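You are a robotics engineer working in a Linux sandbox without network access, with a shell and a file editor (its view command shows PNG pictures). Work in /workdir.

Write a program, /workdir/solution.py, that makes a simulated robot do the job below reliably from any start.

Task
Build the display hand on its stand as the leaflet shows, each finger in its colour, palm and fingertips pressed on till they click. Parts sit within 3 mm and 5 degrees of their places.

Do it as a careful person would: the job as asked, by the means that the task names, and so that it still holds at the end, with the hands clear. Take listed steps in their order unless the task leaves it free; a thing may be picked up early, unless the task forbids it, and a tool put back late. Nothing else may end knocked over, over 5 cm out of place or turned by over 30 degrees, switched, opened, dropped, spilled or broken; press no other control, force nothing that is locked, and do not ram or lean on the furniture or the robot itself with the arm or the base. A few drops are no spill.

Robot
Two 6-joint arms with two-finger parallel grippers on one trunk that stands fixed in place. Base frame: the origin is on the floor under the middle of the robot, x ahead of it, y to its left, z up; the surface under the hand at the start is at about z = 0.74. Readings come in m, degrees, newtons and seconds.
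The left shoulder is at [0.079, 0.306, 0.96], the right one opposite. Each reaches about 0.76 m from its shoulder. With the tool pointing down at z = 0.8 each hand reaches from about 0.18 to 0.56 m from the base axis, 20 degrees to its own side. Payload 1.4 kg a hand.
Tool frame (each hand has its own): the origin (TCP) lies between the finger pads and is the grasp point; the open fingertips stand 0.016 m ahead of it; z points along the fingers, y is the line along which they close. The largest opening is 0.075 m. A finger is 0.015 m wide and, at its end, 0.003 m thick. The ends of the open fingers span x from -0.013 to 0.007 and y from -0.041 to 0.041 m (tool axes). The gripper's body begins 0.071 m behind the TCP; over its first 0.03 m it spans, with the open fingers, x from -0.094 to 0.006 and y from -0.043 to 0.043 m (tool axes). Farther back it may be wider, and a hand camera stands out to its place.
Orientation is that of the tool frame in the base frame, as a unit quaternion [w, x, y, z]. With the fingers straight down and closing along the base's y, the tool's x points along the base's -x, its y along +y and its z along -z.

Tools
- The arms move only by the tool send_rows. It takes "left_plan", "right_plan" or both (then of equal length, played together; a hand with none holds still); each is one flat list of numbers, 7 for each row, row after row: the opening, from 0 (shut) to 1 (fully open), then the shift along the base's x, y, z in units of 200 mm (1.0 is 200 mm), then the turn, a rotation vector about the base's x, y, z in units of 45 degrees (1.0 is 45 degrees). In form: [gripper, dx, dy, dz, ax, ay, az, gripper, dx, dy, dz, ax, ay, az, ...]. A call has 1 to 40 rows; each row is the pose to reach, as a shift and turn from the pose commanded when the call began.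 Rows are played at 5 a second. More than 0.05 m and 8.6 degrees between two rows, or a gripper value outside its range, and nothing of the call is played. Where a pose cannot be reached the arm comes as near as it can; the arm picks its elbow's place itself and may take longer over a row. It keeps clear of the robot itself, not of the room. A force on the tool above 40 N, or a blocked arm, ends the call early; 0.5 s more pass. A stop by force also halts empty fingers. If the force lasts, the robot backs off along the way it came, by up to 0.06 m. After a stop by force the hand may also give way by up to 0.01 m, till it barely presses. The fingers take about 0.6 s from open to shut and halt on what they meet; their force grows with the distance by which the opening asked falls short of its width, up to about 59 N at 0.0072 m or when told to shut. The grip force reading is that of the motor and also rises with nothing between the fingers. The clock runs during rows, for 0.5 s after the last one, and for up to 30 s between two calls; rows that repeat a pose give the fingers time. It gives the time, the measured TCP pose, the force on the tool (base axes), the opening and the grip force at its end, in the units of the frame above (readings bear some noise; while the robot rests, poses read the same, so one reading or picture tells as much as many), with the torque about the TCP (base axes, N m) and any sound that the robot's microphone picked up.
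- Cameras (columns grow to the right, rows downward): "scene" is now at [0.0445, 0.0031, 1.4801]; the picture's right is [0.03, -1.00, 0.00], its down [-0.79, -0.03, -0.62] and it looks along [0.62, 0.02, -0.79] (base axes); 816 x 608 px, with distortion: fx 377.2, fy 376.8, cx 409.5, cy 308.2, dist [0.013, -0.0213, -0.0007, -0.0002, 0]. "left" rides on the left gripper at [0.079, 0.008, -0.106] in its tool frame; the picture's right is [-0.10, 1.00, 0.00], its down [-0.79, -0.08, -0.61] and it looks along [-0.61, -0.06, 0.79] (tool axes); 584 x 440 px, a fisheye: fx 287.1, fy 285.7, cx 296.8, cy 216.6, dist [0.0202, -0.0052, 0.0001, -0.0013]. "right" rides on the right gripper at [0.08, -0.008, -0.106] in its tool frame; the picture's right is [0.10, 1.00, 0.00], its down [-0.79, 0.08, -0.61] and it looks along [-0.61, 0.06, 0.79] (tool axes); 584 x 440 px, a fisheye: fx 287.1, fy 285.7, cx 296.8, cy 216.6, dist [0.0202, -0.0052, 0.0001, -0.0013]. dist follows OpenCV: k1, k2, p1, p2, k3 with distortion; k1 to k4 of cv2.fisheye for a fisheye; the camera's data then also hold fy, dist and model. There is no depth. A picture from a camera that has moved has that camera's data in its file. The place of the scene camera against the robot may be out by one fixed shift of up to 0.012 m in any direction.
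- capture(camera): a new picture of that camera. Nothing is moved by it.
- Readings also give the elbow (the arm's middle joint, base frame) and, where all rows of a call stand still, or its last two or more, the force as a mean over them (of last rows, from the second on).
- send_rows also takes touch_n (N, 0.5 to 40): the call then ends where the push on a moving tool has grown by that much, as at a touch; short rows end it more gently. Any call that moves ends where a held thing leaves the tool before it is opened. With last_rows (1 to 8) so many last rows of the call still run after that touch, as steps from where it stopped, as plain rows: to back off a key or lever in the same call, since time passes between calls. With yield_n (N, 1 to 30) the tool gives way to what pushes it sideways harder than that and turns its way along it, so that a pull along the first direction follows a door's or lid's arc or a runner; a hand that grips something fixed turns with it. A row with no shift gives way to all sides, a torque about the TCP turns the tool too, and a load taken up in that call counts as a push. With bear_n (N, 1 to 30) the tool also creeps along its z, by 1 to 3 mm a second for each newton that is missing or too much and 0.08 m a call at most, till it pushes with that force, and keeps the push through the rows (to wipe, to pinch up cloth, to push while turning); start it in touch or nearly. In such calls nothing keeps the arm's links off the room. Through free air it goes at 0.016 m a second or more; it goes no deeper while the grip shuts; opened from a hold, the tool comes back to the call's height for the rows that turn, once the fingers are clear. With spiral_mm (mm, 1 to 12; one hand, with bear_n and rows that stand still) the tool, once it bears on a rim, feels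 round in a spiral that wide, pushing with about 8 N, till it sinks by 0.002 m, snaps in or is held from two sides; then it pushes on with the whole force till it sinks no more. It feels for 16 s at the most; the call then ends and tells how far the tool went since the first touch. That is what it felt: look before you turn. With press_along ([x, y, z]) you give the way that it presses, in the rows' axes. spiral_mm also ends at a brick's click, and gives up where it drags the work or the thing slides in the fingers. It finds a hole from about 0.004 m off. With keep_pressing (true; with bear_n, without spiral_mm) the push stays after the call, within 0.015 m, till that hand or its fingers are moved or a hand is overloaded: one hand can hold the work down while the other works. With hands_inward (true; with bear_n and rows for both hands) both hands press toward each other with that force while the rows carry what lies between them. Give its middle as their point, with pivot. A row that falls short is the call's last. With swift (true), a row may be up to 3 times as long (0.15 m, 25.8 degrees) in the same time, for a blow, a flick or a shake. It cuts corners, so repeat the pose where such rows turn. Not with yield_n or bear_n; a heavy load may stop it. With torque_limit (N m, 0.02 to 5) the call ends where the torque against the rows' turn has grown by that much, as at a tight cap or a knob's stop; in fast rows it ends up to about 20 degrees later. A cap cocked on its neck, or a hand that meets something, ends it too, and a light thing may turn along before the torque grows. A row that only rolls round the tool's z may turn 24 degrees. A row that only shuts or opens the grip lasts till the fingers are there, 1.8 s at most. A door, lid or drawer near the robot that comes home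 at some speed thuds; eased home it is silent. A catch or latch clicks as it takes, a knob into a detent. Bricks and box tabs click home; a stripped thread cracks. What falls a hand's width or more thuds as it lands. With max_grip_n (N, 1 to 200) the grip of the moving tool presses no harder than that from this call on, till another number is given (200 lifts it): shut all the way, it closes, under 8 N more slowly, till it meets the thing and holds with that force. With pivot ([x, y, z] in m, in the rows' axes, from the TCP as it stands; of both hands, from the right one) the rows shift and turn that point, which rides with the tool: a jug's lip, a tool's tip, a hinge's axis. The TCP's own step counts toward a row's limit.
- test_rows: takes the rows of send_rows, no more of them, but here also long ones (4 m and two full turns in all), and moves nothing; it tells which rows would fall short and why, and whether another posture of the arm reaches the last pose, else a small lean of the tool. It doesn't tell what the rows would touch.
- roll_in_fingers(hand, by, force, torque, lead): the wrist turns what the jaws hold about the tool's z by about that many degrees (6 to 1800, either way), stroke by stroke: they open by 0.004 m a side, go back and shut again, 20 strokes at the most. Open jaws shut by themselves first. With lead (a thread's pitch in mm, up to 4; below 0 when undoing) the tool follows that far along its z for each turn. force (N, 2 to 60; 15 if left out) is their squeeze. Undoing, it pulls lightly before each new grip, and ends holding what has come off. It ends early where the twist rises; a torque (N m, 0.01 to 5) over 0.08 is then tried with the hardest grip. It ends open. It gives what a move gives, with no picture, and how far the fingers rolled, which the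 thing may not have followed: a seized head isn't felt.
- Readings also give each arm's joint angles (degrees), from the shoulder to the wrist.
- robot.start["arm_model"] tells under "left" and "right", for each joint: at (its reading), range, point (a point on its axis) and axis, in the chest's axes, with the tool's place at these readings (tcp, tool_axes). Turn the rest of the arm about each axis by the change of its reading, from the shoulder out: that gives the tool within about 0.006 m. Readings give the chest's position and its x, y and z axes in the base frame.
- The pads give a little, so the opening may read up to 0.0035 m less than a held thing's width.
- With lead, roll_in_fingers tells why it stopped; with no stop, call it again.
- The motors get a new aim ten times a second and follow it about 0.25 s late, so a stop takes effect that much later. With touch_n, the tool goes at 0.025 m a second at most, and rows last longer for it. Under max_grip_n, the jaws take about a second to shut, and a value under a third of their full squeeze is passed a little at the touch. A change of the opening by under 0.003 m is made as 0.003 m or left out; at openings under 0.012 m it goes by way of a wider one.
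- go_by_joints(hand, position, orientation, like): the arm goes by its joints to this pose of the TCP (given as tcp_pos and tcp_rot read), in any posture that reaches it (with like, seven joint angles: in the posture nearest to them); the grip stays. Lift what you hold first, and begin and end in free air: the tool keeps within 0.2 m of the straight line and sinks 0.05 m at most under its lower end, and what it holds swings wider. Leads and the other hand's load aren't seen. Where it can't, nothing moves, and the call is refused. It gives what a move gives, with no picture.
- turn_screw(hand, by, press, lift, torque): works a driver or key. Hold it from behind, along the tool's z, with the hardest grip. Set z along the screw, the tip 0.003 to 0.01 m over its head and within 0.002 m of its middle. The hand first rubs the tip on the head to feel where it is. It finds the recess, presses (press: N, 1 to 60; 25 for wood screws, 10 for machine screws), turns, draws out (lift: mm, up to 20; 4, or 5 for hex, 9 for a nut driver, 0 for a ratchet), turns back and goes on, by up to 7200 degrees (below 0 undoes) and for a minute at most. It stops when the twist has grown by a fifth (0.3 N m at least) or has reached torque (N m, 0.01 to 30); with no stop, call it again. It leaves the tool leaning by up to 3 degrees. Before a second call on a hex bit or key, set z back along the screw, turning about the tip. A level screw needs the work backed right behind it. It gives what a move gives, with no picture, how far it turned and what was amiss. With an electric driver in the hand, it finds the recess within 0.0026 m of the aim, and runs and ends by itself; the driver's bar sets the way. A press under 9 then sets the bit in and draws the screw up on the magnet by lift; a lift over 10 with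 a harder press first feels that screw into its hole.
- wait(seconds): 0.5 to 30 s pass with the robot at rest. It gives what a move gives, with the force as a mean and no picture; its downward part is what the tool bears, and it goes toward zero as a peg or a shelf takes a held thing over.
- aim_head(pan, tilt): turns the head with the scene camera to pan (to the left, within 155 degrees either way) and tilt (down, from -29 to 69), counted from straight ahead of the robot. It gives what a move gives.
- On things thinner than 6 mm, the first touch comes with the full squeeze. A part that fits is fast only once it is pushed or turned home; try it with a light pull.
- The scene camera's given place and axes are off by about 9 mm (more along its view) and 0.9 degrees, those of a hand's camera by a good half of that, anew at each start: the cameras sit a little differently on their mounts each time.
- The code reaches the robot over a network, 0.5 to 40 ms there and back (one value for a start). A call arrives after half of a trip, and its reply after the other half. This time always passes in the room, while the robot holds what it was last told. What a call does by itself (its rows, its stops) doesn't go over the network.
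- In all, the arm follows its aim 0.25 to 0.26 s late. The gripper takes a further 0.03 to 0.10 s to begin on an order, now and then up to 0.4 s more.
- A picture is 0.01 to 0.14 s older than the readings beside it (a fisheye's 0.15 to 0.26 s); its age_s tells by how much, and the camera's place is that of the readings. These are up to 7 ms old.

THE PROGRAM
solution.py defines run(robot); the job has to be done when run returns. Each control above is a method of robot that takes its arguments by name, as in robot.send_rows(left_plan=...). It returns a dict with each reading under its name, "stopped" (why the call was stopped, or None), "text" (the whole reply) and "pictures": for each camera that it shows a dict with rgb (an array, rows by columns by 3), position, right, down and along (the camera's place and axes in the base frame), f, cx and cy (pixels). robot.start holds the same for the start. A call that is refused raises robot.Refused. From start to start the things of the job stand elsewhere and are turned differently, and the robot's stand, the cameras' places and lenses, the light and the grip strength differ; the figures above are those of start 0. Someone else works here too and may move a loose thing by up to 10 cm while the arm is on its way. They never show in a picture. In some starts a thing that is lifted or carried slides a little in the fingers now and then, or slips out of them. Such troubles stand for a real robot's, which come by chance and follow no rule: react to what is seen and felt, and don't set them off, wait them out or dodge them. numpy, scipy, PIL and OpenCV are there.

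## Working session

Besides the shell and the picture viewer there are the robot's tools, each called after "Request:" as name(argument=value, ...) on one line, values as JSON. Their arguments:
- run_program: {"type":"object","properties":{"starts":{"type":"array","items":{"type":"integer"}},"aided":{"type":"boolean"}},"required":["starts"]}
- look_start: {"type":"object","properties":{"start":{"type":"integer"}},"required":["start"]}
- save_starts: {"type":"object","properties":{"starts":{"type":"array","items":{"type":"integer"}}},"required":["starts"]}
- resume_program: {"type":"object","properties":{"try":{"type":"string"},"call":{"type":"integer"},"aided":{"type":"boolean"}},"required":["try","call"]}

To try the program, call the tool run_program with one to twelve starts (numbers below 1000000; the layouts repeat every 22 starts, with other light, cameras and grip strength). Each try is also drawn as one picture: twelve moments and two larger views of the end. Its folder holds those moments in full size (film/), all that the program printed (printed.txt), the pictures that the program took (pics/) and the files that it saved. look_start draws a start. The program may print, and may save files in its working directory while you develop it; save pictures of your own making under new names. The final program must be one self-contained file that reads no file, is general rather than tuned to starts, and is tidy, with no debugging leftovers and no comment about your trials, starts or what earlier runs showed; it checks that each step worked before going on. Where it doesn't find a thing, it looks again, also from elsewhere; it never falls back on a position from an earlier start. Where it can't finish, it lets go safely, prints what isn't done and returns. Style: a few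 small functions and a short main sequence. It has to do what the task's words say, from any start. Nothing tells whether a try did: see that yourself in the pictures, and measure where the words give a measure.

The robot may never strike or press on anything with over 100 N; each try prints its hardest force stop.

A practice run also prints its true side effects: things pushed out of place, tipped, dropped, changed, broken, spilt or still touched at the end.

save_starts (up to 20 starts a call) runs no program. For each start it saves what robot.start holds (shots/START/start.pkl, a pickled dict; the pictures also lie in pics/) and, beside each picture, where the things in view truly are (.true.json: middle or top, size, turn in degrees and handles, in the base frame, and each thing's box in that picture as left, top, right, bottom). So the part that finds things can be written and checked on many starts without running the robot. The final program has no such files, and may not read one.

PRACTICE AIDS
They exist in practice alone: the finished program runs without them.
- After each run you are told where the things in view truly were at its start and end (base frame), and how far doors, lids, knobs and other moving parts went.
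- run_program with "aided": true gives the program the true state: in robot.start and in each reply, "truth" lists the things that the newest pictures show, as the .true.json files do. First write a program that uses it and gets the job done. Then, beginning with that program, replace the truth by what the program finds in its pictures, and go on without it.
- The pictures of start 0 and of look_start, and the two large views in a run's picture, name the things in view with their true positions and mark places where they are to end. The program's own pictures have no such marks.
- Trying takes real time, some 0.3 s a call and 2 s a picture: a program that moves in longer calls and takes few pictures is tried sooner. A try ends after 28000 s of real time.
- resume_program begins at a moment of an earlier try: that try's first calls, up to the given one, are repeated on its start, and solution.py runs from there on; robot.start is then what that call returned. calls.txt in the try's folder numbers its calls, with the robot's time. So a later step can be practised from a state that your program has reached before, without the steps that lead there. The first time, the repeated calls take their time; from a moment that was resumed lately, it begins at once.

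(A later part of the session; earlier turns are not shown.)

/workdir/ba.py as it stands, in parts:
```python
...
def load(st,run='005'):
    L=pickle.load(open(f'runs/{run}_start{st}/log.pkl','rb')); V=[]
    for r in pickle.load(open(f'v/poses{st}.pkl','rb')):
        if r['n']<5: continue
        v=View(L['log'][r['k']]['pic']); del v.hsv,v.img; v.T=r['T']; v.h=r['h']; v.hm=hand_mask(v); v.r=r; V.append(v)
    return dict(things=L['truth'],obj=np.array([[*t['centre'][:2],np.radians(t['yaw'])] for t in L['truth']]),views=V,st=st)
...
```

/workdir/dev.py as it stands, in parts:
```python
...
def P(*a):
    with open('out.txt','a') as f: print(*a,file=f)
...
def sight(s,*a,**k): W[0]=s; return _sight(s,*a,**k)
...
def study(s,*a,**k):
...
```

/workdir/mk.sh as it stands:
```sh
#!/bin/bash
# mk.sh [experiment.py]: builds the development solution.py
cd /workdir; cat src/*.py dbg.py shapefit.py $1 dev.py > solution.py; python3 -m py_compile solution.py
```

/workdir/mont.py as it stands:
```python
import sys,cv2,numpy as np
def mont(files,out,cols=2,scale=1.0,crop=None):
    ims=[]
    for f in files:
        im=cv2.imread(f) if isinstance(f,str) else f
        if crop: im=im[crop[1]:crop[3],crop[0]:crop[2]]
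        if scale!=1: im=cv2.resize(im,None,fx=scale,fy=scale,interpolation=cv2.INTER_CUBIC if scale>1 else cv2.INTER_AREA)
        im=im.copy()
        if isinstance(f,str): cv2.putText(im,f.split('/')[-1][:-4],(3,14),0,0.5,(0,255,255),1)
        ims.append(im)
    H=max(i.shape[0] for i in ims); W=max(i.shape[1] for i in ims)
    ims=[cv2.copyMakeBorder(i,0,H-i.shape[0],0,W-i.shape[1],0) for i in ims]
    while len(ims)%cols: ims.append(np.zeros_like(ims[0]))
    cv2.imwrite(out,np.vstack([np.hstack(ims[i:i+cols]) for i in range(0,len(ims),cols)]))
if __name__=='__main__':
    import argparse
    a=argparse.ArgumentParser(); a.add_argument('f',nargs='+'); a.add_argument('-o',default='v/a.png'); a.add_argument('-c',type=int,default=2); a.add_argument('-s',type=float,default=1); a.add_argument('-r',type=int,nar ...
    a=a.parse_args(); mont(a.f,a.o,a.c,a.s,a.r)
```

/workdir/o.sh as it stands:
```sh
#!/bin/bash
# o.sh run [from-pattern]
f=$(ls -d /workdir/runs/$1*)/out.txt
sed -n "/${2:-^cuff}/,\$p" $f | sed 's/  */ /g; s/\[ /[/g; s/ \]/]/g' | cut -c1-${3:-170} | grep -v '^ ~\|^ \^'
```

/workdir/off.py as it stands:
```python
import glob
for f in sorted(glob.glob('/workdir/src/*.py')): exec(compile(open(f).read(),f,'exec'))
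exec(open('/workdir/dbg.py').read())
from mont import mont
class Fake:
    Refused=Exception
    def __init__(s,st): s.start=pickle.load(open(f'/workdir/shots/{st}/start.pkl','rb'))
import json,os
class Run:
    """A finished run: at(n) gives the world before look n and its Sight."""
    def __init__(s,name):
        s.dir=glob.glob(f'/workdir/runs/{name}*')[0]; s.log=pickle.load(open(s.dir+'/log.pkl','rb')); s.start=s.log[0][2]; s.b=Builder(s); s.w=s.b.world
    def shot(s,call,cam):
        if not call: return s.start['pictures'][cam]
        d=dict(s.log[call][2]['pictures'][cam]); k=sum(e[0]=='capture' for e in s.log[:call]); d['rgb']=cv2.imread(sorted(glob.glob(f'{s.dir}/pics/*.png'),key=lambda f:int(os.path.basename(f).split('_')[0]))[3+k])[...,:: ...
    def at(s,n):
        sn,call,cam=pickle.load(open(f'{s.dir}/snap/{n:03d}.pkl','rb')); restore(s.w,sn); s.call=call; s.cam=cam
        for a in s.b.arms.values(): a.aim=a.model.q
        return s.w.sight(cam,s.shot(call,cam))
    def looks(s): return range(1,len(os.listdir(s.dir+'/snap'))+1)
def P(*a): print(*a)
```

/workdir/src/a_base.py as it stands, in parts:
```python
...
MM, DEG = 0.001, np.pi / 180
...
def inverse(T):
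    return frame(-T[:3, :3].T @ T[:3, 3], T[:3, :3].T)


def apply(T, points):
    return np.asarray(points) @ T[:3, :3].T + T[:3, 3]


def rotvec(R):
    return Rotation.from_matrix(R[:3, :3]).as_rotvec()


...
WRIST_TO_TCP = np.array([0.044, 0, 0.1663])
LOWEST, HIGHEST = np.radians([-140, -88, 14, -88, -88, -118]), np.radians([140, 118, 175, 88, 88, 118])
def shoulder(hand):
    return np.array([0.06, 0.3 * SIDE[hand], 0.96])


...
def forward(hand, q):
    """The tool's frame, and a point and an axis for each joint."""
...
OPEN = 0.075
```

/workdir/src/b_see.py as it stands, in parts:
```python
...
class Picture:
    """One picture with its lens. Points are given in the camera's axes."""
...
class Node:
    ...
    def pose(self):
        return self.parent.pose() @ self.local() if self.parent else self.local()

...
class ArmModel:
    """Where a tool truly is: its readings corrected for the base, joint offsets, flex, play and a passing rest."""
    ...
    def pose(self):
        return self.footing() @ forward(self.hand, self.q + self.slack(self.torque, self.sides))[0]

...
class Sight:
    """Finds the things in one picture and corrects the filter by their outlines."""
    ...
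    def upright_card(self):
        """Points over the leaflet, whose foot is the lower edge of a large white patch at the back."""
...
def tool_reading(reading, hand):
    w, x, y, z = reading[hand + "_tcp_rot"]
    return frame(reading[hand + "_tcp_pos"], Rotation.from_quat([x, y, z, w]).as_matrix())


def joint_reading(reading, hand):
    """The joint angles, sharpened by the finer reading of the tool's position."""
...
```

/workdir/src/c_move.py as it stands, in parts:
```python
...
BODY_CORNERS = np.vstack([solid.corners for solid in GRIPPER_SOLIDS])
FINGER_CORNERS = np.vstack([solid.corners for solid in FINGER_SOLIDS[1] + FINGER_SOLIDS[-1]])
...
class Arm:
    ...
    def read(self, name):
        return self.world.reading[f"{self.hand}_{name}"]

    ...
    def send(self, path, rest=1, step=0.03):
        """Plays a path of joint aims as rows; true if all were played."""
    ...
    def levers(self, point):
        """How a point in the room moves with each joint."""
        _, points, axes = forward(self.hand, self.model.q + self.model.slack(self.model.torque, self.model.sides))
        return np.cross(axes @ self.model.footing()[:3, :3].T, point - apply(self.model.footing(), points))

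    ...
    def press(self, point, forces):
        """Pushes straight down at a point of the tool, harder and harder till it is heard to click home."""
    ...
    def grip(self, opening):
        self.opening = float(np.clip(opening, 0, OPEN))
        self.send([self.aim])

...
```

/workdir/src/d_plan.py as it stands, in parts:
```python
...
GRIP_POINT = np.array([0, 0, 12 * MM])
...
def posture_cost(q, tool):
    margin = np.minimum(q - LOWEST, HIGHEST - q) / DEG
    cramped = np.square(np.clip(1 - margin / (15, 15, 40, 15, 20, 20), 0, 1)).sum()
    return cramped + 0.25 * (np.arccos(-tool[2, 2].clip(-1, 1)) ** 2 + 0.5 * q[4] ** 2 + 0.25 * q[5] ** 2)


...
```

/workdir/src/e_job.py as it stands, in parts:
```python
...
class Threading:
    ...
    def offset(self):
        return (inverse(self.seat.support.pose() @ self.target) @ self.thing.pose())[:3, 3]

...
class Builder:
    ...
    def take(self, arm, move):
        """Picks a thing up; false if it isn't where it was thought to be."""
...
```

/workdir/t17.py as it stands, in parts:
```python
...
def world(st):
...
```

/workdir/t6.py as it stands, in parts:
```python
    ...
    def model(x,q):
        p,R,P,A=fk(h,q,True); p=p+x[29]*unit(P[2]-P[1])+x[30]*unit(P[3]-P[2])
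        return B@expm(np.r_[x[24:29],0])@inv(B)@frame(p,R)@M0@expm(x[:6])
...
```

```bash
cd /workdir && cat runs/019*/out.txt | sed 's/  */ /g' | cut -c1-220
```

```text
fine
dt 0.80 gap [0.13 0.94 0.16 2.98 0.28 0.02] dp [-0.27 0.03 -0.77] err 21 [-1.7, -1.5, 4.4] 0.02 
dt 0.70 gap [0.39 1.36 0.65 4.75 0.58 0.09] dp [ 0.07 -1.49 -2.66] err 35 [-1.3, -0.5, 3.6] -0.01 
dt 0.70 gap [ 0.28 1.72 1.03 6.86 0.46 -0.04] dp [-0.45 -1.31 -4.4 ] err 50 [-1.0, -1.1, 5.8] -0.09 
dt 0.70 gap [0.27 2.22 1.55 8.74 0.54 0.04] dp [-0.46 -1.32 -5.18] err 65 [-1.3, -0.5, 5.3] -0.06 
dt 0.70 gap [ 0.02 2.64 1.96 10.72 0.4 0.01] dp [-1.47 -0.18 -6.78] err 80 [-2.5, -1.7, 8.5] -0.14 
dt 1.50 gap [ 0.22 3.21 2.44 13.51 0.59 -0.22] dp [ 0.24 -0.73 -3.64] err 99 [-2.2, -2.3, 1.6] 0.01 BLOCK 
stiff
dt 0.70 gap [-0.02 0.63 0.81 1.75 -0.15 -0.01] dp [-0.4 -0.73 -4.2 ] err 18 [2.9, 1.4, 2.3] 0.04 
dt 0.70 gap [-0.05 1.35 1.43 4.52 -0.18 0.06] dp [-0.4 -0.81 -4.87] err 40 [-1.8, -0.8, 7.4] 0.0 
dt 0.70 gap [0.08 2.01 1.94 7.58 0.09 0.14] dp [-0.54 -1.46 -5.7 ] err 62 [0.1, -0.6, 6.1] -0.05 
dt 0.70 gap [ 0.11 2.71 2.48 10.32 0.29 -0.08] dp [-1.26 -1.53 -7.16] err 82 [0.2, 0.3, 9.5] -0.05 
dt 1.20 gap [-0.01 2.79 2.74 12.28 0.32 -0.09] dp [-0.19 -0. -4.2 ] err 93 [-1.0, -2.0, 1.6] 0.04 BLOCK 
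swift
dt 0.70 gap [-0.06 0.75 0.97 3.58 -0.16 0.05] dp [-0.43 -0.68 -4.51] err 28 [2.4, -0.3, 4.3] 0.04 
dt 0.70 gap [-0.14 1.79 1.91 7.55 -0.01 -0. ] dp [-0.84 -0.17 -5.41] err 60 [-1.2, -0.9, 6.6] -0.06 
dt 1.20 gap [ 0.07 2.9 2.84 12.1 0.25 -0.15] dp [ 0.55 -1.07 -3.49] err 94 [-1.1, -2.0, 1.0] 0.03 BLOCK 
END None
real 50 in calls 0 calls 0 looks 0
```

```bash
cd /workdir && cat > e4.py <<'E'
def EXPERIMENT(robot):
    h='right'; r=robot.start; qa=joint_reading(r,h); aim=qa+np.radians([.16,.66,-.07,.2,.23,.04]); t=r['t']
    def go(qs):
        nonlocal aim,t
        S=forward(h,aim)[0]; rows=[]
        for q in qs: E=forward(h,q)[0]; rows+=[0,*(E-S)[:3,3]/.2,*rotvec(E@inverse(S))/(45*DEG)]
        r=robot.r.send_rows(right_plan=[float(x) for x in rows]); qq=joint_reading(r,h); aim=qq if r['stopped'] else q
        P('dt %.2f'%(r['t']-t),len(qs),'gap',(q-qq)/DEG,'dp',(forward(h,qq)[0]-T)[:3,3]/MM,r[h+'_wrist_force'],r[h+'_ft_torque'][1],r['stopped'],'SNAP' if 'heard' in r['text'] else '')
        t=r['t']; return r
    T,Pn,A=forward(h,qa); lev=np.cross(A,apply(T,GRIP_POINT)-Pn)[:,2]
    give=-(ArmModel.FLEX+1/np.array([80,80,80,11,11,11]))*lev
    for F in (10,12,14,16,18,20,22):
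        fs=np.r_[np.arange(4,F+.1,2),F,np.arange(F-3,1,-3),1]; P(F)
        r=go([qa+f*give for f in fs])
        if 'heard' in r['text']: break
    h='left'; S=tool_reading(r,h); rng=np.random.default_rng(0); out=[]
    while len(out)<500:
        q=np.radians([rng.uniform(-70,70),rng.uniform(-45,30),rng.uniform(125,172),rng.uniform(-85,85),rng.uniform(-85,85),rng.uniform(-115,115)])
        E=forward(h,q)[0]
        if not(.75<E[2,3]<1.0 and E[0,3]>.17 and E[2,2]<.3): continue
        t=robot.r.test_rows(left_plan=[float(x) for x in [1,*(E-S)[:3,3]/.2,*rotvec(E@inverse(S))/(45*DEG)]])['text']; out.append((q,t))
    pickle.dump(out,open('self.pkl','wb'))
E
./mk.sh e4.py
```

```text
(no output)
```

Request:
resume_program(try="017_start0", call=347)

```text
start 0: the program ran to its end; ended at 501 s after 504 calls; force stops 0; side effects: hand purple tip is still touched; picture: runs/020_start0/film.png
truly, at the start (base frame, m): hand stand middle [0.476, -0.042, 0.777], turned -95.0 degrees; cuff middle [0.325, 0.005, 0.752], turned -53.0 degrees; wrist ring middle [0.423, -0.303, 0.747], turned 41.0 degrees; long finger segment middle [0.346, -0.074, 0.757], turned 131.0 degrees; long finger segment middle [0.562, -0.266, 0.755], turned -97.0 degrees; short finger segment middle [0.488, -0.18, 0.749], turned 12.0 degrees; long finger segment middle [0.416, -0.158, 0.758], turned -103.0 degrees; short finger segment middle [0.46, 0.37, 0.751], turned -42.0 degrees; long finger segment middle [0.369, 0.114, 0.756], turned -92.0 degrees; short finger segment middle [0.421, -0.418, 0.749], turned 13.0 degrees; long finger segment middle [0.366, -0.266, 0.752], turned -19.0 degrees; short finger segment middle [0.427, 0.234, 0.747], turned -82.0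 degrees; palm middle [0.629, -0.149, 0.809], turned -69.0 degrees; fingertip middle [0.36, 0.375, 0.749], turned -177.0 degrees; fingertip middle [0.506, 0.138, 0.749], turned -61.0 degrees; fingertip middle [0.442, 0.131, 0.749], turned 160.0 degrees
truly, at the end (base frame, m): hand stand middle [0.476, -0.042, 0.777], turned -95.0 degrees; cuff middle [0.475, -0.043, 0.766], turned 27.0 degrees; wrist ring middle [0.475, -0.043, 0.785], turned 174.0 degrees; long finger segment middle [0.481, 0.02, 0.846], turned 122.0 degrees; long finger segment middle [0.479, -0.006, 0.878], turned -28.0 degrees; short finger segment middle [0.479, -0.006, 0.903], turned 69.0 degrees; long finger segment middle [0.477, -0.03, 0.881], turned -77.0 degrees; short finger segment middle [0.476, -0.03, 0.91], turned -91.0 degrees; long finger segment middle [0.474, -0.054, 0.879], turned -86.0 degrees; short finger segment middle [0.474, -0.054, 0.904], turned 84.0 degrees; long finger segment middle [0.472, -0.078, 0.875], turned 48.0 degrees; short finger segment middle [0.472, -0.078, 0.895], turned -87.0 degrees; palm middle [0.477, -0.03, 0.862], turned -95.0 degrees; fingertip middle [0.36, 0.375, 0.749], turned -177.0 degrees; fingertip middle [0.444, 0.076, 0.748], turned -15.0 degrees; fingertip middle [0.481, 0.019, 0.873], turned 85.0 degrees
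```

```bash
cd /workdir && cat runs/020*/out.txt | sed 's/  */ /g' | cut -c1-220; python3 - <<'E'
import pickle,re,collections
o=pickle.load(open('/workdir/runs/020_start0/self.pkl','rb'))
print(collections.Counter(re.sub(r'[-\d.]+','#',t)[:260] for q,t in o).most_common(8))
E
```

```text
10
dt 2.10 8 gap [-0.14 -0.03 0.29 1.14 -0.27 -0.01] dp [-0.5 0.05 -3.62] [-0.9, -0.7, 0.5] -0.02 None 
12
dt 2.60 10 gap [-0.13 -0.19 0.22 1.44 -0.28 0.09] dp [-0.4 -0.1 -4.16] [-0.8, -0.3, 1.1] -0.04 None 
14
dt 2.90 12 gap [-0.02 -0.13 0.25 1.23 -0.27 0.19] dp [-0.06 -1.01 -4.33] [0.8, 0.1, -1.3] -0.06 None 
16
dt 3.10 13 gap [-0.02 -0.51 0.34 0.84 -0.47 0.29] dp [-0.14 -1.7 -8.25] [3.0, 2.5, -2.5] -0.13 None SNAP
END None
real 61 in calls 0 calls 0 looks 0
[('every row is in reach', 315), ("left hand would fall short: row # (row #: the arm would meet the robot's body; short by # m and # degrees; another posture of the arm reaches the last pose)", 60), ("left hand would fall short: row # (row #: the arm would meet the robot's body; short by # m and # degrees; no clear posture reaches the last pose from here; it does with the tool turned by [#, #, #] degrees about the base axes)", 55), ('left hand would fall short: row # (row #: joint # at its end (# is at the shoulder); short by # m and # degrees; another posture of the arm reaches the last pose)', 45), ("left hand would fall short: row # (row #: the arm would meet the robot's body; short by # m and # degrees; no clear posture reaches the last pose from here)", 14), ('left hand would fall short: row # (row #: joint # at its end (# is at the shoulder); short by # m and # degrees; no clear posture reaches the last pose from here; it does with the tool turned by [#, #, #] degrees about the base axes)', 6), ('left hand would fall short: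 row # (row #: joint # at its end (# is at the shoulder); short by # m and # degrees; no clear posture reaches the last pose from here)', 2), ('left hand would fall short: row # (row #: joint #, # at its end (# is at the shoulder); short by # m and # degrees; another posture of the arm reaches the last pose)', 2)]
```

```bash
cd /workdir && export OMP_NUM_THREADS=1; cat > t25.py <<'E'
exec(open('off.py').read())
o=pickle.load(open('/workdir/runs/020_start0/self.pkl','rb')); h='left'
F=[];Y=[]
for q,t in o:
    y=0 if 'every row' in t else 1 if "robot's body" in t and 'no clear' in t else 2 if "robot's body" in t else 3
    T,Pn,A=forward(h,q); S=shoulder(h)
    pts=np.vstack([apply(T,np.vstack([BODY_CORNERS,FINGER_CORNERS]))])
    def col(p): return np.linalg.norm(p-np.c_[np.tile(S[:2],(len(p),1)),np.clip(p[:,2],.8,.96)],axis=1).min()
    def seg(p,a,b): d=b-a; s=np.clip((p-a)@d/(d@d),0,1); return np.linalg.norm(p-a-s[:,None]*d,axis=1).min()
    F.append((q[2]/DEG,q[3]/DEG,col(pts)*1000,col(Pn[3:5])*1000,seg(pts,Pn[1],Pn[2])*1000,seg(Pn[4:5],Pn[1],Pn[2])*1000,seg(pts[:-40],Pn[2],Pn[3])*1000,q[4]/DEG,q[5]/DEG)); Y.append(y)
F=np.array(F);Y=np.array(Y)
for k,n in enumerate('j3 j4 tool-col wrist-col tool-upper wrist-upper tool-fore'.split()):
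    print(n,[np.percentile(F[Y==y,k],[0,5,50,95,100]).round() for y in(0,1,2)])
for j3 in(145,150,155,160):
  for d in(60,70,80,90,100):
    bad=(F[:,0]>j3)|(F[:,2]<d)|(F[:,4]<d); print(j3,d,[(int(bad[Y==y].sum()),int((Y==y).sum())) for y in(0,1,2)],end=' | ')
  print()
m=(Y==1)&(F[:,0]<155); print(F[m].round())
E
python3 t25.py | cut -c1-260 | head -60
```

```text
j3 [array([125., 127., 146., 167., 172.]), array([126., 141., 161., 171., 172.]), array([127., 131., 150., 170., 172.])]
j4 [array([-84., -71.,  -7.,  65.,  83.]), array([-59., -23.,  31.,  71.,  81.]), array([-76., -54.,   8.,  58.,  84.])]
tool-col [array([ 52.,  90., 178., 282., 326.]), array([  4.,  12.,  55., 141., 279.]), array([ 44.,  56., 116., 254., 306.])]
wrist-col [array([106., 135., 212., 294., 309.]), array([ 61.,  94., 146., 206., 309.]), array([108., 116., 188., 276., 303.])]
tool-upper [array([ 45.,  74., 158., 237., 257.]), array([  5.,  15.,  66., 141., 240.]), array([ 35.,  47., 109., 233., 255.])]
wrist-upper [array([ 88., 144., 219., 289., 307.]), array([ 42.,  75., 135., 195., 290.]), array([ 88., 101., 188., 285., 304.])]
tool-fore [array([21., 22., 30., 48., 50.]), array([22., 22., 31., 50., 52.]), array([21., 23., 33., 48., 50.])]
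145 60 [(167, 315), (65, 69), (43, 60)] | 145 70 [(170, 315), (65, 69), (45, 60)] | 145 80 [(179, 315), (66, 69), (48, 60)] | 145 90 [(181, 315), (66, 69), (48, 60)] | 145 100 [(188, 315), (67, 69), (49, 60)] | 
150 60 [(137, 315), (65, 69), (33, 60)] | 150 70 [(141, 315), (65, 69), (35, 60)] | 150 80 [(150, 315), (66, 69), (40, 60)] | 150 90 [(153, 315), (66, 69), (40, 60)] | 150 100 [(162, 315), (67, 69), (41, 60)] | 
155 60 [(104, 315), (61, 69), (29, 60)] | 155 70 [(110, 315), (61, 69), (31, 60)] | 155 80 [(119, 315), (63, 69), (37, 60)] | 155 90 [(123, 315), (64, 69), (37, 60)] | 155 100 [(134, 315), (65, 69), (39, 60)] | 
160 60 [(67, 315), (54, 69), (23, 60)] | 160 70 [(73, 315), (55, 69), (25, 60)] | 160 80 [(83, 315), (58, 69), (31, 60)] | 160 90 [(87, 315), (61, 69), (31, 60)] | 160 100 [(99, 315), (63, 69), (33, 60)] | 
[[ 148.   55.   48.  173.   74.  152.   28.  -55.  -74.]
 [ 126.    5.  279.  309.  240.  290.   40.  -12.  -55.]
 [ 153.   35.   55.  173.   41.  154.   49.   83.   13.]
 [ 149.   63.   20.  155.   15.  141.   41.  -71.  -21.]
 [ 138.    0.  240.  260.  213.  256.   35.  -69.  -82.]
 [ 153.   50.   31.  153.   35.  134.   39.   73.   46.]
 [ 154.   61.   12.  139.   11.  119.   36.  -64.  -22.]
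 [ 152.   32.  127.  180.  109.  160.   52.  -85.  -71.]
 [ 149.   53.   67.  172.   39.  151.   24.   48.  -13.]
 [ 155.   31.  121.  170.  109.  151.   38.  -13.  -81.]
 [ 141.   52.   54.  210.   35.  185.   39.   12.   -2.]
 [ 153.   41.   73.  158.  113.  149.   29.  -60. -102.]
 [ 140.   53.   59.  213.   44.  188.   23.   36.    9.]
 [ 153.  -10.   85.  199.  110.  209.   49.  -84.    0.]
 [ 143.   66.  114.  186.   97.  161.   36.  -66. -110.]
 [ 149.   36.   60.  188.   43.  173.   36.   17.  -15.]
 [ 144.   70.   33.  174.   15.  151.   38.  -72.  -38.]
 [ 144.   72.   78.  174.   74.  149.   31.   61.  107.]]
```

```bash
cd /workdir && ./o.sh 017_start1 '^MOVE short green' 200 | head -22; ./o.sh 017_start0 '^MOVE fingertip 1' 200 | head -12;  ./o.sh 017_start0 '^MOVE palm' 200 | head -8; ./o.sh 017_start1 '^MOVE palm' 200 | head -8
```

```text
MOVE short green segment r40 seat 12 cost 0.5 0.3 h 0 from [0.56 -0.32] call 249
 look 75 call 252 r 2 min 0.83 d 0.5 0.07
 NOT TAKEN width 0.0181
 NOW short green segment [0.58 -0.36 0.75] [0. 0. 1.] 
 true short green segment [585. -387. 750.] yaw -92.0 tilt 0 z [740. 759.] | est-true [-4.07 31.07 -0.51] tilt 0.0
MOVE short green segment r40 seat 12 cost 0.5 0.3 h 0 from [0.58 -0.36] call 252
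 look 76 call 254 r 2 min 0.80 d 0.1 0.05
 NOT TAKEN width 0.0181
 NOW short green segment [0.6 -0.38 0.75] [0. 0. 1.] 
 true short green segment [588. -391. 749.] yaw -92.0 tilt 0 z [740. 759.] | est-true [12.97 7.97 0.5] tilt 0.0
MOVE short green segment r40 seat 12 cost 0.5 0.3 h 0 from [0.6 -0.38] call 254
 look 77 call 256 r 1 min 0.94 d 1.2 0.14
 look 78 call 258 r 1 min 0.73 d 1.0 0.11
 took width 0.0181
 look 79 call 266 r 9 min 0.74 d 0.6 0.06 held 0.81 d[0.12 -0.01 0.21] [-0.02 0.08 0.03]
 look 80 call 268 r 7 min 0.55 d 0.5 0.08 held 0.67 d[0.07 -0.04 -0.31] [0.06 -0.42 -0.02]
 look 81 call 271 r 8 min 0.63 d 0.3 0.09 held 0.89 d[0.11 0. 0.08] [-0.08 0.25 0.01]
 look 82 call 273 r 9 min 0.55 d 0.4 0.07 held 0.71 d[-0.11 0.02 0.12] [-0.1 -0.2 0.12]
 dip [0.24 0.1 -2.27]
 in (0, 0) [1.81 1.39 0.96] [-5.3, -3.6, -0.4]
 look 83 call 279 r 8 min 0.51 d 1.3 0.15
 SEATED short green segment [0.01 -0.08 0.89] call 279
MOVE fingertip 1 l90 seat -62 cost 0.4 1.0 h 0 from [0.51 0.13] call 304
 look 93 call 307 l 4 min 0.77 d 0.7 0.14
 NOT TAKEN width 0.0179
 NOW fingertip 1 [0.46 0.09 0.75] [-1. 0. 0.] 
 true fingertip 1 [445. 77. 749.] yaw -17.0 tilt 101 z [736. 761.] | est-true [17.39 9.77 -0.13] tilt 90.0
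MOVE fingertip 2 l-50 seat -62 cost 0.8 0.7 h 0 from [0.45 0.12] call 307
 look 94 call 309 l 4 min 0.48 d 0.6 0.09
 look 95 call 311 l 5 min 0.45 d 0.4 0.10
 took width 0.0164
 look 96 call 316 l 8 min 0.51 d 1.5 0.38 held 0.51 d[-0.11 0.13 0.11] [-0. 0.13 0.1]
 look 97 call 318 l 12 min 0.45 d 0.3 0.08 held 0.49 d[0.11 0.02 -0.19] [-0.05 -0.03 0.02]
 look 98 call 320 l 12 min 0.47 d 0.1 0.05 held 0.47 d[0.15 0.02 -0.15] [-0.01 0.21 -0.03]
MOVE palm r40 seat 0 cost 0.1 0.2 h 0 from [0.64 -0.18] call 79
 look 29 call 81 r 2 min 0.76 d 2.8 0.49
 NOT TAKEN width 0.0358
 NOW palm [0.64 -0.17 0.77] [0. 0. 1.] 
 true palm [629. -149. 809.] yaw -69.0 tilt 0 z [740. 879.] | est-true [2.07 -8.71 0.1] tilt 0.0
MOVE palm r40 seat 0 cost 0.1 0.2 h 0 from [0.64 -0.17] call 81
 look 30 call 83 r 1 min 0.85 d 0.8 0.10
 look 31 call 85 r 1 min 0.77 d 2.1 0.32
MOVE palm l40 seat 0 cost 0.1 0.2 h 0 from [0.48 -0.13] call 67
 look 24 call 72 l 3 min 0.80 d 2.3 0.46
 NOT TAKEN width 0.0518
 NOW palm [0.48 -0.14 0.77] [0. 0. 1.] 
 true palm [463. -131. 809.] yaw -76.0 tilt 0 z [740. 879.] | est-true [9.48 7.7 0.19] tilt 0.0
MOVE palm l40 seat 0 cost 0.1 0.2 h 0 from [0.48 -0.14] call 72
 look 25 call 74 l 3 min 0.74 d 1.5 0.30
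 look 26 call 76 l 3 min 0.85 d 0.2 0.07
```

```bash
cd /workdir && cat > ed.py <<'E'
class Ed:
    def __init__(s,p): s.p='/workdir/'+p; s.s=open(s.p).read()
    def __call__(s,a,b):
        assert s.s.count(a)==1,(s.s.count(a),a); s.s=s.s.replace(a,b); open(s.p,'w').write(s.s); return s
    def between(s,a,b,new):
        i=s.s.index(a); j=s.s.index(b,i+1); s.s=s.s[:i]+new+s.s[j:]; open(s.p,'w').write(s.s); return s
E
python3 - <<'E'
import sys; sys.path.insert(0,'/workdir')
from ed import Ed
e=Ed('src/c_move.py')
e("[80, 80, 80, 15, 15, 15]","[80, 80, 80, 11, 11, 11]")
e("        self.aim, self.opening, self.load, self.span = self.model.q, OPEN, None, 0\n","        self.aim, self.opening, self.load, self.span, self.clicked = self.model.q, OPEN, None, 0, False\n")
e("""            self.world.take(reply)
""","""            self.world.take(reply)
            self.clicked |= "snap" in reply["text"] or "click" in reply["text"]
""")
e.between("    def press(","    def grip(",'''    def press(self, point, forces):
        """Gives pushes straight down at a point of the tool, each harder than the last, till a click is heard."""
        self.clicked = False
        for force in forces:
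            start, give = self.model.q, self.GIVE * -self.levers(apply(self.pose(), point))[:, 2]
            whole = self.send([start + share * give for share in (0.9 * force, force, 0.97 * force, 1.5)], 0, 0.025)
            if self.clicked or not whole:
                break
        return self.clicked

''')
e=Ed('src/d_plan.py')
e('''def posture_cost(q, tool):
    margin = np.minimum(q - LOWEST, HIGHEST - q) / DEG
    cramped = np.square(np.clip(1 - margin / (15, 15, 40, 15, 20, 20), 0, 1)).sum()
''','''def posture_cost(hand, q, tool):
    """Grows near the joints' ends, near the arm's own shoulder, and with a slanting tool."""
    margin = np.minimum(q - LOWEST, HIGHEST - q) / DEG
    apart = np.linalg.norm((apply(tool, [(0, 0, 0), (0.08, 0, -0.106), -WRIST_TO_TCP]) - shoulder(hand))[:, :2], axis=1).min()
    cramped = np.square(np.clip(1 - margin / (15, 15, 40, 15, 20, 20), 0, 1)).sum() + (max(0.21 - apart, 0) / 0.05) ** 2
''')
e("max(posture_cost(low, tool), posture_cost(high, tool))","max(posture_cost(arm.hand, q, tool) for q in (low, high))")
e=Ed('src/b_see.py')
e('''    def __init__(self, belief, things, picture, camera, screens):
        self.belief, self.things, self.picture, self.camera, self.screens = belief, things, picture, camera, screens
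''','''    def __init__(self, world, picture, camera, screens):
        self.world, self.belief, self.things = world, world.belief, list(world.things.values())
        self.picture, self.camera, self.screens = picture, camera, screens
''')
e("Sight(self.belief, list(self.things.values()), Picture(shot","Sight(self, Picture(shot")
e('''            if not (0.25 < area / size ** 2 < 8 and 0.1 < spot[0] < 0.9 and abs(spot[1]) < 0.75):
''','''            beside_card = np.linalg.norm(np.cross(self.world.fixtures - camera[:3, 3], ray), axis=1).min(initial=1) < 0.01
            if beside_card or not (0.25 < area / size ** 2 < 8 and 0.1 < spot[0] < 0.9 and abs(spot[1]) < 0.75):
''')
e=Ed('src/e_job.py')
e('''        self.world.sight("scene", self.world.robot.start["pictures"]["scene"]).study()
''','')
e('''        sight.study()
        self.world.fixtures = sight.upright_card()
''','''        self.world.fixtures = sight.upright_card()
        sight.study()
''')
e("range(6, 31, 4))","(9, 17, 22, 28))")
e('''            thing.failures.append(move.grip)
            arm.grip(width''','''            thing.failures.append(move.grip)
            thing.lost |= not arm.opening
            arm.grip(width''')
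e=Ed('dev.py')
e("P('   click',r,'force',TAP[0].log[-2][2][s.hand+'_wrist_force'])","P('   click',r,'pushes',TAP[0].n-N0)")
e("lambda s,*a:P('   press from',THR.offset()/MM)","lambda s,*a:globals().update(N0=TAP[0].n)")
E
grep -n "def cloud" -A3 src/b_see.py; ./mk.sh
```

```text
593:    def cloud(self, *without):
594-        """Points all over the things that the arms have to keep clear of."""
595-        return np.vstack([self.fixtures] + [apply(t.pose(), t.skin) for t in self.things.values() if t.known and t not in without])
596-
```

Request:
run_program(starts=[3,4,5,6,7,8,14,21], aided=true)

```text
start 3: the program ran to its end; ended at 1309 s after 826 calls; force stops 0; side effects: none; picture: runs/021_start3/film.png
truly, at the start (base frame, m): hand stand middle [0.433, 0.188, 0.777], turned -25.0 degrees; cuff middle [0.264, 0.237, 0.752], turned -35.0 degrees; wrist ring middle [0.342, -0.098, 0.747], turned 42.0 degrees; long finger segment middle [0.34, 0.045, 0.757], turned -154.0 degrees; long finger segment middle [0.25, -0.271, 0.755], turned 179.0 degrees; short finger segment middle [0.391, 0.301, 0.749], turned 57.0 degrees; long finger segment middle [0.44, -0.08, 0.758], turned -81.0 degrees; short finger segment middle [0.303, 0.362, 0.751], turned -162.0 degrees; long finger segment middle [0.559, 0.306, 0.756], turned -63.0 degrees; short finger segment middle [0.395, -0.05, 0.749], turned 78.0 degrees; long finger segment middle [0.389, -0.273, 0.752], turned 51.0 degrees; short finger segment middle [0.535, 0.349, 0.747], turned -161.0 degrees; palm middle [0.478, -0.182, 0.809], turned -123.0 degrees; fingertip middle [0.474, 0.043, 0.749], turned -61.0 degrees; fingertip middle [0.336, -0.211, 0.749], turned 32.0 degrees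; fingertip middle [0.238, 0.114, 0.749], turned -122.0 degrees
truly, at the end (base frame, m): hand stand middle [0.433, 0.188, 0.777], turned -25.0 degrees; cuff middle [0.433, 0.188, 0.766], turned -102.0 degrees; wrist ring middle [0.433, 0.188, 0.785], turned -175.0 degrees; long finger segment middle [0.377, 0.215, 0.846], turned -137.0 degrees; long finger segment middle [0.401, 0.204, 0.878], turned -104.0 degrees; short finger segment middle [0.401, 0.204, 0.902], turned 32.0 degrees; long finger segment middle [0.422, 0.194, 0.881], turned -45.0 degrees; short finger segment middle [0.423, 0.193, 0.91], turned 100.0 degrees; long finger segment middle [0.444, 0.183, 0.879], turned -73.0 degrees; short finger segment middle [0.444, 0.183, 0.904], turned 98.0 degrees; long finger segment middle [0.466, 0.173, 0.875], turned 83.0 degrees; short finger segment middle [0.466, 0.173, 0.895], turned 160.0 degrees; palm middle [0.422, 0.193, 0.862], turned -25.0 degrees; fingertip middle [0.474, 0.043, 0.749], turned -61.0 degrees; fingertip middle [0.378, 0.214, 0.873], turned -144.0 degrees; fingertip middle [0.271, 0.083, 0.748], turned -10.0 degrees
Stopped: the fingertip doesn't go on. Not fitted: fingertip, fingertip.

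start 4: the program ran to its end; ended at 820 s after 556 calls; force stops 0; side effects: none; picture: runs/021_start4/film.png
truly, at the start (base frame, m): hand stand middle [0.48, 0.046, 0.777], turned -113.0 degrees; cuff middle [0.313, 0.123, 0.752], turned -56.0 degrees; wrist ring middle [0.75, -0.041, 0.747], turned -101.0 degrees; long finger segment middle [0.638, 0.184, 0.757], turned -162.0 degrees; long finger segment middle [0.601, 0.084, 0.755], turned 84.0 degrees; short finger segment middle [0.453, 0.406, 0.749], turned -59.0 degrees; long finger segment middle [0.289, -0.073, 0.758], turned 179.0 degrees; short finger segment middle [0.527, 0.302, 0.751], turned 110.0 degrees; long finger segment middle [0.542, 0.237, 0.756], turned 114.0 degrees; short finger segment middle [0.401, -0.074, 0.749], turned 129.0 degrees; long finger segment middle [0.436, -0.394, 0.752], turned 35.0 degrees; short finger segment middle [0.555, 0.409, 0.747], turned -151.0 degrees; palm middle [0.589, -0.086, 0.809], turned -89.0 degrees; fingertip middle [0.428, 0.231, 0.749], turned 140.0 degrees; fingertip middle [0.443, -0.073, 0.749], turned -5.0 degrees; fingertip middle [0.334, 0.422, 0.749], turned 168.0 degrees
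truly, at the end (base frame, m): hand stand middle [0.48, 0.046, 0.777], turned -113.0 degrees; cuff middle [0.48, 0.047, 0.766], turned -145.0 degrees; wrist ring middle [0.48, 0.047, 0.785], turned -81.0 degrees; long finger segment middle [0.504, 0.104, 0.846], turned 134.0 degrees; long finger segment middle [0.494, 0.079, 0.878], turned 75.0 degrees; short finger segment middle [0.494, 0.079, 0.903], turned -106.0 degrees; long finger segment middle [0.485, 0.058, 0.881], turned 170.0 degrees; short finger segment middle [0.485, 0.058, 0.91], turned 63.0 degrees; long finger segment middle [0.476, 0.036, 0.879], turned 30.0 degrees; short finger segment middle [0.476, 0.036, 0.904], turned 164.0 degrees; long finger segment middle [0.466, 0.013, 0.875], turned 101.0 degrees; short finger segment middle [0.467, 0.014, 0.895], turned 111.0 degrees; palm middle [0.485, 0.058, 0.862], turned -113.0 degrees; fingertip middle [0.504, 0.103, 0.873], turned 81.0 degrees; fingertip middle [0.466, 0.013, 0.913], turned -115.0 degrees; fingertip middle [0.485, 0.058, 0.931], turned -98.0 degrees

start 5: the program ran to its end; ended at 895 s after 504 calls; force stops 0; side effects: none; picture: runs/021_start5/film.png
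truly, at the start (base frame, m): hand stand middle [0.513, 0.081, 0.777], turned 153.0 degrees; cuff middle [0.415, 0.21, 0.752], turned -85.0 degrees; wrist ring middle [0.369, -0.227, 0.747], turned -161.0 degrees; long finger segment middle [0.595, 0.247, 0.757], turned -173.0 degrees; long finger segment middle [0.506, -0.03, 0.755], turned 52.0 degrees; short finger segment middle [0.393, 0.512, 0.749], turned 71.0 degrees; long finger segment middle [0.564, -0.195, 0.758], turned -167.0 degrees; short finger segment middle [0.534, 0.266, 0.751], turned -126.0 degrees; long finger segment middle [0.351, 0.286, 0.756], turned -97.0 degrees; short finger segment middle [0.318, 0.042, 0.749], turned -131.0 degrees; long finger segment middle [0.303, 0.145, 0.752], turned -138.0 degrees; short finger segment middle [0.371, 0.367, 0.747], turned -177.0 degrees; palm middle [0.693, -0.026, 0.809], turned -125.0 degrees; fingertip middle [0.328, 0.202, 0.749], turned 55.0 degrees; fingertip middle [0.424, -0.138, 0.749], turned -22.0 degrees; fingertip middle [0.385, 0.06, 0.749], turned 61.0 degrees
truly, at the end (base frame, m): hand stand middle [0.513, 0.081, 0.777], turned 153.0 degrees; cuff middle [0.512, 0.081, 0.766], turned 171.0 degrees; wrist ring middle [0.512, 0.081, 0.785], turned -129.0 degrees; long finger segment middle [0.458, 0.11, 0.846], turned 159.0 degrees; long finger segment middle [0.481, 0.098, 0.878], turned 69.0 degrees; short finger segment middle [0.481, 0.098, 0.903], turned 15.0 degrees; long finger segment middle [0.502, 0.086, 0.881], turned -156.0 degrees; short finger segment middle [0.502, 0.087, 0.91], turned -153.0 degrees; long finger segment middle [0.523, 0.075, 0.879], turned 175.0 degrees; short finger segment middle [0.523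, 0.075, 0.904], turned -117.0 degrees; long finger segment middle [0.544, 0.064, 0.875], turned -141.0 degrees; short finger segment middle [0.545, 0.064, 0.895], turned 180.0 degrees; palm middle [0.502, 0.087, 0.862], turned -28.0 degrees; fingertip middle [0.328, 0.202, 0.749], turned 55.0 degrees; fingertip middle [0.424, -0.138, 0.749], turned -22.0 degrees; fingertip middle [0.385, 0.06, 0.749], turned 61.0 degrees
Stopped: the short purple segment doesn't go on. Not fitted: short purple segment, fingertip, fingertip, fingertip, fingertip, fingertip.

start 6: the program ran to its end; ended at 592 s after 434 calls; force stops 0; side effects: none; picture: runs/021_start6/film.png
truly, at the start (base frame, m): hand stand middle [0.493, 0.051, 0.777], turned 136.0 degrees; cuff middle [0.448, 0.212, 0.752], turned 66.0 degrees; wrist ring middle [0.336, -0.036, 0.747], turned 174.0 degrees; long finger segment middle [0.3, -0.228, 0.757], turned 94.0 degrees; long finger segment middle [0.351, -0.114, 0.755], turned -161.0 degrees; short finger segment middle [0.399, 0.298, 0.749], turned 156.0 degrees; long finger segment middle [0.527, -0.313, 0.758], turned 173.0 degrees; short finger segment middle [0.384, 0.4, 0.751], turned 86.0 degrees; long finger segment middle [0.556, 0.346, 0.756], turned -24.0 degrees; short finger segment middle [0.613, -0.061, 0.749], turned -94.0 degrees; long finger segment middle [0.479, -0.116, 0.752], turned -136.0 degrees; short finger segment middle [0.278, 0.037, 0.747], turned -178.0 degrees; palm middle [0.555, -0.124, 0.809], turned -82.0 degrees; fingertip middle [0.335, 0.075, 0.749], turned -103.0 degrees; fingertip middle [0.453, -0.203, 0.749], turned -15.0 degrees; fingertip middle [0.342, 0.275, 0.749],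 turned 38.0 degrees
truly, at the end (base frame, m): hand stand middle [0.493, 0.051, 0.777], turned 136.0 degrees; cuff middle [0.493, 0.051, 0.766], turned 155.0 degrees; wrist ring middle [0.493, 0.051, 0.785], turned 86.0 degrees; long finger segment middle [0.448, 0.094, 0.846], turned 139.0 degrees; long finger segment middle [0.467, 0.076, 0.878], turned -131.0 degrees; short finger segment middle [0.467, 0.076, 0.903], turned 110.0 degrees; long finger segment middle [0.484, 0.06, 0.881], turned -169.0 degrees; short finger segment middle [0.484, 0.059, 0.91], turned 33.0 degrees; long finger segment middle [0.501, 0.043, 0.879], turned -81.0 degrees; short finger segment middle [0.501, 0.043, 0.904], turned -20.0 degrees; long finger segment middle [0.518, 0.026, 0.875], turned -122.0 degrees; short finger segment middle [0.519, 0.027, 0.895], turned -175.0 degrees; palm middle [0.484, 0.06, 0.862], turned -44.0 degrees; fingertip middle [0.519, 0.026, 0.914], turned 133.0 degrees; fingertip middle [0.467, 0.076, 0.923], turned -180.0 degrees; fingertip middle [0.449, 0.094, 0.873], turned 135.0 degrees

start 7: the program ran to its end; ended at 894 s after 534 calls; force stops 0; side effects: none; picture: runs/021_start7/film.png
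truly, at the start (base frame, m): hand stand middle [0.464, 0.005, 0.777], turned 106.0 degrees; cuff middle [0.326, 0.224, 0.752], turned -119.0 degrees; wrist ring middle [0.337, -0.211, 0.747], turned -117.0 degrees; long finger segment middle [0.511, 0.224, 0.757], turned 177.0 degrees; long finger segment middle [0.5, -0.272, 0.755], turned -32.0 degrees; short finger segment middle [0.254, -0.138, 0.749], turned -162.0 degrees; long finger segment middle [0.223, 0.086, 0.758], turned -35.0 degrees; short finger segment middle [0.352, 0.036, 0.751], turned 167.0 degrees; long finger segment middle [0.403, 0.373, 0.756], turned 22.0 degrees; short finger segment middle [0.325, -0.404, 0.749], turned -18.0 degrees; long finger segment middle [0.353, -0.031, 0.752], turned 164.0 degrees; short finger segment middle [0.248, 0.003, 0.747], turned -97.0 degrees; palm middle [0.592, -0.161, 0.809], turned -93.0 degrees; fingertip middle [0.273, 0.293, 0.749], turned -75.0 degrees; fingertip middle [0.198, -0.099, 0.749], turned 150.0 degrees; fingertip middle [0.466, 0.192, 0.749], turned -159.0 degrees
truly, at the end (base frame, m): hand stand middle [0.464, 0.005, 0.777], turned 106.0 degrees; cuff middle [0.464, 0.006, 0.766], turned -23.0 degrees; wrist ring middle [0.464, 0.005, 0.785], turned 155.0 degrees; long finger segment middle [0.448, 0.065, 0.846], turned 134.0 degrees; long finger segment middle [0.455, 0.04, 0.878], turned -3.0 degrees; short finger segment middle [0.454, 0.04, 0.903], turned -173.0 degrees; long finger segment middle [0.461, 0.017, 0.881], turned -47.0 degrees; short finger segment middle [0.461, 0.017, 0.91], turned 159.0 degrees; long finger segment middle [0.468, -0.006, 0.879], turned -68.0 degrees; short finger segment middle [0.467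, -0.006, 0.904], turned 28.0 degrees; long finger segment middle [0.474, -0.03, 0.875], turned 147.0 degrees; short finger segment middle [0.474, -0.029, 0.895], turned -109.0 degrees; palm middle [0.461, 0.017, 0.862], turned -74.0 degrees; fingertip middle [0.448, 0.064, 0.873], turned 150.0 degrees; fingertip middle [0.198, -0.099, 0.749], turned 150.0 degrees; fingertip middle [0.474, -0.029, 0.913], turned -71.0 degrees
Stopped: the fingertip doesn't go on. Not fitted: fingertip, fingertip, fingertip.

start 8: the program ran to its end; ended at 582 s after 431 calls; force stops 0; side effects: none; picture: runs/021_start8/film.png
truly, at the start (base frame, m): hand stand middle [0.352, -0.143, 0.777], turned -115.0 degrees; cuff middle [0.44, 0.143, 0.752], turned 167.0 degrees; wrist ring middle [0.299, -0.309, 0.747], turned 169.0 degrees; long finger segment middle [0.333, 0.259, 0.757], turned -110.0 degrees; long finger segment middle [0.655, -0.141, 0.755], turned 20.0 degrees; short finger segment middle [0.434, 0.268, 0.749], turned -1.0 degrees; long finger segment middle [0.33, 0.045, 0.758], turned 64.0 degrees; short finger segment middle [0.535, 0.207, 0.751], turned -100.0 degrees; long finger segment middle [0.322, 0.169, 0.756], turned -85.0 degrees; short finger segment middle [0.489, -0.311, 0.749], turned -97.0 degrees; long finger segment middle [0.236, -0.098, 0.752], turned -52.0 degrees; short finger segment middle [0.338, 0.334, 0.747], turned -37.0 degrees; palm middle [0.491, -0.169, 0.809], turned -83.0 degrees; fingertip middle [0.453, -0.007, 0.749], turned -55.0 degrees; fingertip middle [0.427, -0.303, 0.749], turned 72.0 degrees; fingertip middle [0.421, 0.309, 0.749], turned 75.0 degrees
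truly, at the end (base frame, m): hand stand middle [0.352, -0.143, 0.777], turned -115.0 degrees; cuff middle [0.352, -0.143, 0.766], turned 143.0 degrees; wrist ring middle [0.352, -0.143, 0.785], turned -112.0 degrees; long finger segment middle [0.379, -0.088, 0.846], turned -126.0 degrees; long finger segment middle [0.368, -0.11, 0.878], turned 55.0 degrees; short finger segment middle [0.368, -0.111, 0.903], turned -86.0 degrees; long finger segment middle [0.358, -0.133, 0.881], turned 49.0 degrees; short finger segment middle [0.358, -0.132, 0.91], turned -140.0 degrees; long finger segment middle [0.347, -0.154, 0.879], turned -98.0 degrees; short finger segment middle [0.347, -0.154, 0.904], turned -34.0 degrees; long finger segment middle [0.337, -0.176, 0.875], turned -94.0 degrees; short finger segment middle [0.337, -0.176, 0.895], turned -79.0 degrees; palm middle [0.358, -0.132, 0.862], turned -115.0 degrees; fingertip middle [0.368, -0.111, 0.923], turned -116.0 degrees; fingertip middle [0.337, -0.176, 0.913], turned -118.0 degrees; fingertip middle [0.379, -0.088, 0.873], turned 110.0 degrees

start 14: the program ran to its end; ended at 637 s after 459 calls; force stops 0; side effects: none; picture: runs/021_start14/film.png
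truly, at the start (base frame, m): hand stand middle [0.519, 0.026, 0.777], turned -62.0 degrees; cuff middle [0.426, 0.491, 0.752], turned -55.0 degrees; wrist ring middle [0.671, -0.07, 0.747], turned -73.0 degrees; long finger segment middle [0.383, -0.076, 0.757], turned -33.0 degrees; long finger segment middle [0.424, -0.177, 0.755], turned -166.0 degrees; short finger segment middle [0.496, 0.337, 0.749], turned -90.0 degrees; long finger segment middle [0.384, 0.039, 0.758], turned -78.0 degrees; short finger segment middle [0.582, 0.269, 0.751], turned 47.0 degrees; long finger segment middle [0.441, 0.238, 0.756], turned 83.0 degrees; short finger segment middle [0.443, -0.293, 0.749], turned 163.0 degrees; long finger segment middle [0.663, -0.003, 0.752], turned -54.0 degrees; short finger segment middle [0.519, 0.197, 0.747], turned -109.0 degrees; palm middle [0.646, -0.176, 0.809], turned -102.0 degrees; fingertip middle [0.395, 0.13, 0.749], turned -171.0 degrees; fingertip middle [0.357, -0.15, 0.749], turned -57.0 degrees; fingertip middle [0.548, 0.385, 0.749], turned -115.0 degrees
truly, at the end (base frame, m): hand stand middle [0.519, 0.026, 0.777], turned -62.0 degrees; cuff middle [0.519, 0.026, 0.766], turned -114.0 degrees; wrist ring middle [0.519, 0.026, 0.785], turned -26.0 degrees; long finger segment middle [0.547, -0.028, 0.846], turned 6.0 degrees; long finger segment middle [0.535, -0.006, 0.878], turned -164.0 degrees; short finger segment middle [0.536, -0.006, 0.903], turned -139.0 degrees; long finger segment middle [0.525, 0.015, 0.881], turned -80.0 degrees; short finger segment middle [0.525, 0.016, 0.91], turned -15.0 degrees; long finger segment middle [0.513, 0.037, 0.879], turned 61.0 degrees; short finger segment middle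 [0.514, 0.037, 0.904], turned 115.0 degrees; long finger segment middle [0.503, 0.058, 0.875], turned -74.0 degrees; short finger segment middle [0.503, 0.058, 0.895], turned -164.0 degrees; palm middle [0.525, 0.015, 0.862], turned 117.0 degrees; fingertip middle [0.514, 0.037, 0.925], turned 139.0 degrees; fingertip middle [0.503, 0.058, 0.913], turned 165.0 degrees; fingertip middle [0.536, -0.006, 0.922], turned 119.0 degrees
Stopped: the fingertip 2 can't be reached. Not fitted: fingertip.

start 21: the program ran to its end; ended at 723 s after 481 calls; force stops 0; side effects: none; picture: runs/021_start21/film.png
truly, at the start (base frame, m): hand stand middle [0.531, 0.026, 0.777], turned -171.0 degrees; cuff middle [0.56, 0.149, 0.752], turned 116.0 degrees; wrist ring middle [0.565, -0.15, 0.747], turned 4.0 degrees; long finger segment middle [0.284, 0.331, 0.757], turned 102.0 degrees; long finger segment middle [0.366, 0.108, 0.755], turned -26.0 degrees; short finger segment middle [0.418, 0.22, 0.749], turned -70.0 degrees; long finger segment middle [0.605, -0.285, 0.758], turned -138.0 degrees; short finger segment middle [0.353, 0.442, 0.751], turned -89.0 degrees; long finger segment middle [0.429, -0.195, 0.756], turned -94.0 degrees; short finger segment middle [0.426, -0.302, 0.749], turned 108.0 degrees; long finger segment middle [0.558, -0.064, 0.752], turned -76.0 degrees; short finger segment middle [0.29, 0.103, 0.747], turned 79.0 degrees; palm middle [0.664, -0.163, 0.809], turned -75.0 degrees; fingertip middle [0.541, 0.317, 0.749], turned -26.0 degrees; fingertip middle [0.713, -0.065, 0.749], turned 33.0 degrees; fingertip middle [0.342, 0.324, 0.749], turned -8.0 degrees
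truly, at the end (base frame, m): hand stand middle [0.531, 0.025, 0.777], turned -172.0 degrees; cuff middle [0.53, 0.025, 0.766], turned 101.0 degrees; wrist ring middle [0.53, 0.025, 0.785], turned 15.0 degrees; long finger segment middle [0.469, 0.017, 0.846], turned 20.0 degrees; long finger segment middle [0.494, 0.02, 0.878], turned -14.0 degrees; short finger segment middle [0.495, 0.021, 0.903], turned -76.0 degrees; long finger segment middle [0.519, 0.023, 0.881], turned -111.0 degrees; short finger segment middle [0.518, 0.023, 0.91], turned -157.0 degrees; long finger segment middle [0.542, 0.027, 0.879], turned -58.0 degrees; short finger segment middle [0.542, 0.026, 0.904], turned 156.0 degrees; long finger segment middle [0.566, 0.03, 0.875], turned -81.0 degrees; short finger segment middle [0.567, 0.031, 0.895], turned 31.0 degrees; palm middle [0.518, 0.023, 0.862], turned 8.0 degrees; fingertip middle [0.495, 0.02, 0.922], turned 159.0 degrees; fingertip middle [0.519, 0.023, 0.931], turned -156.0 degrees; fingertip middle [0.47, 0.016, 0.873], turned 157.0 degrees
```

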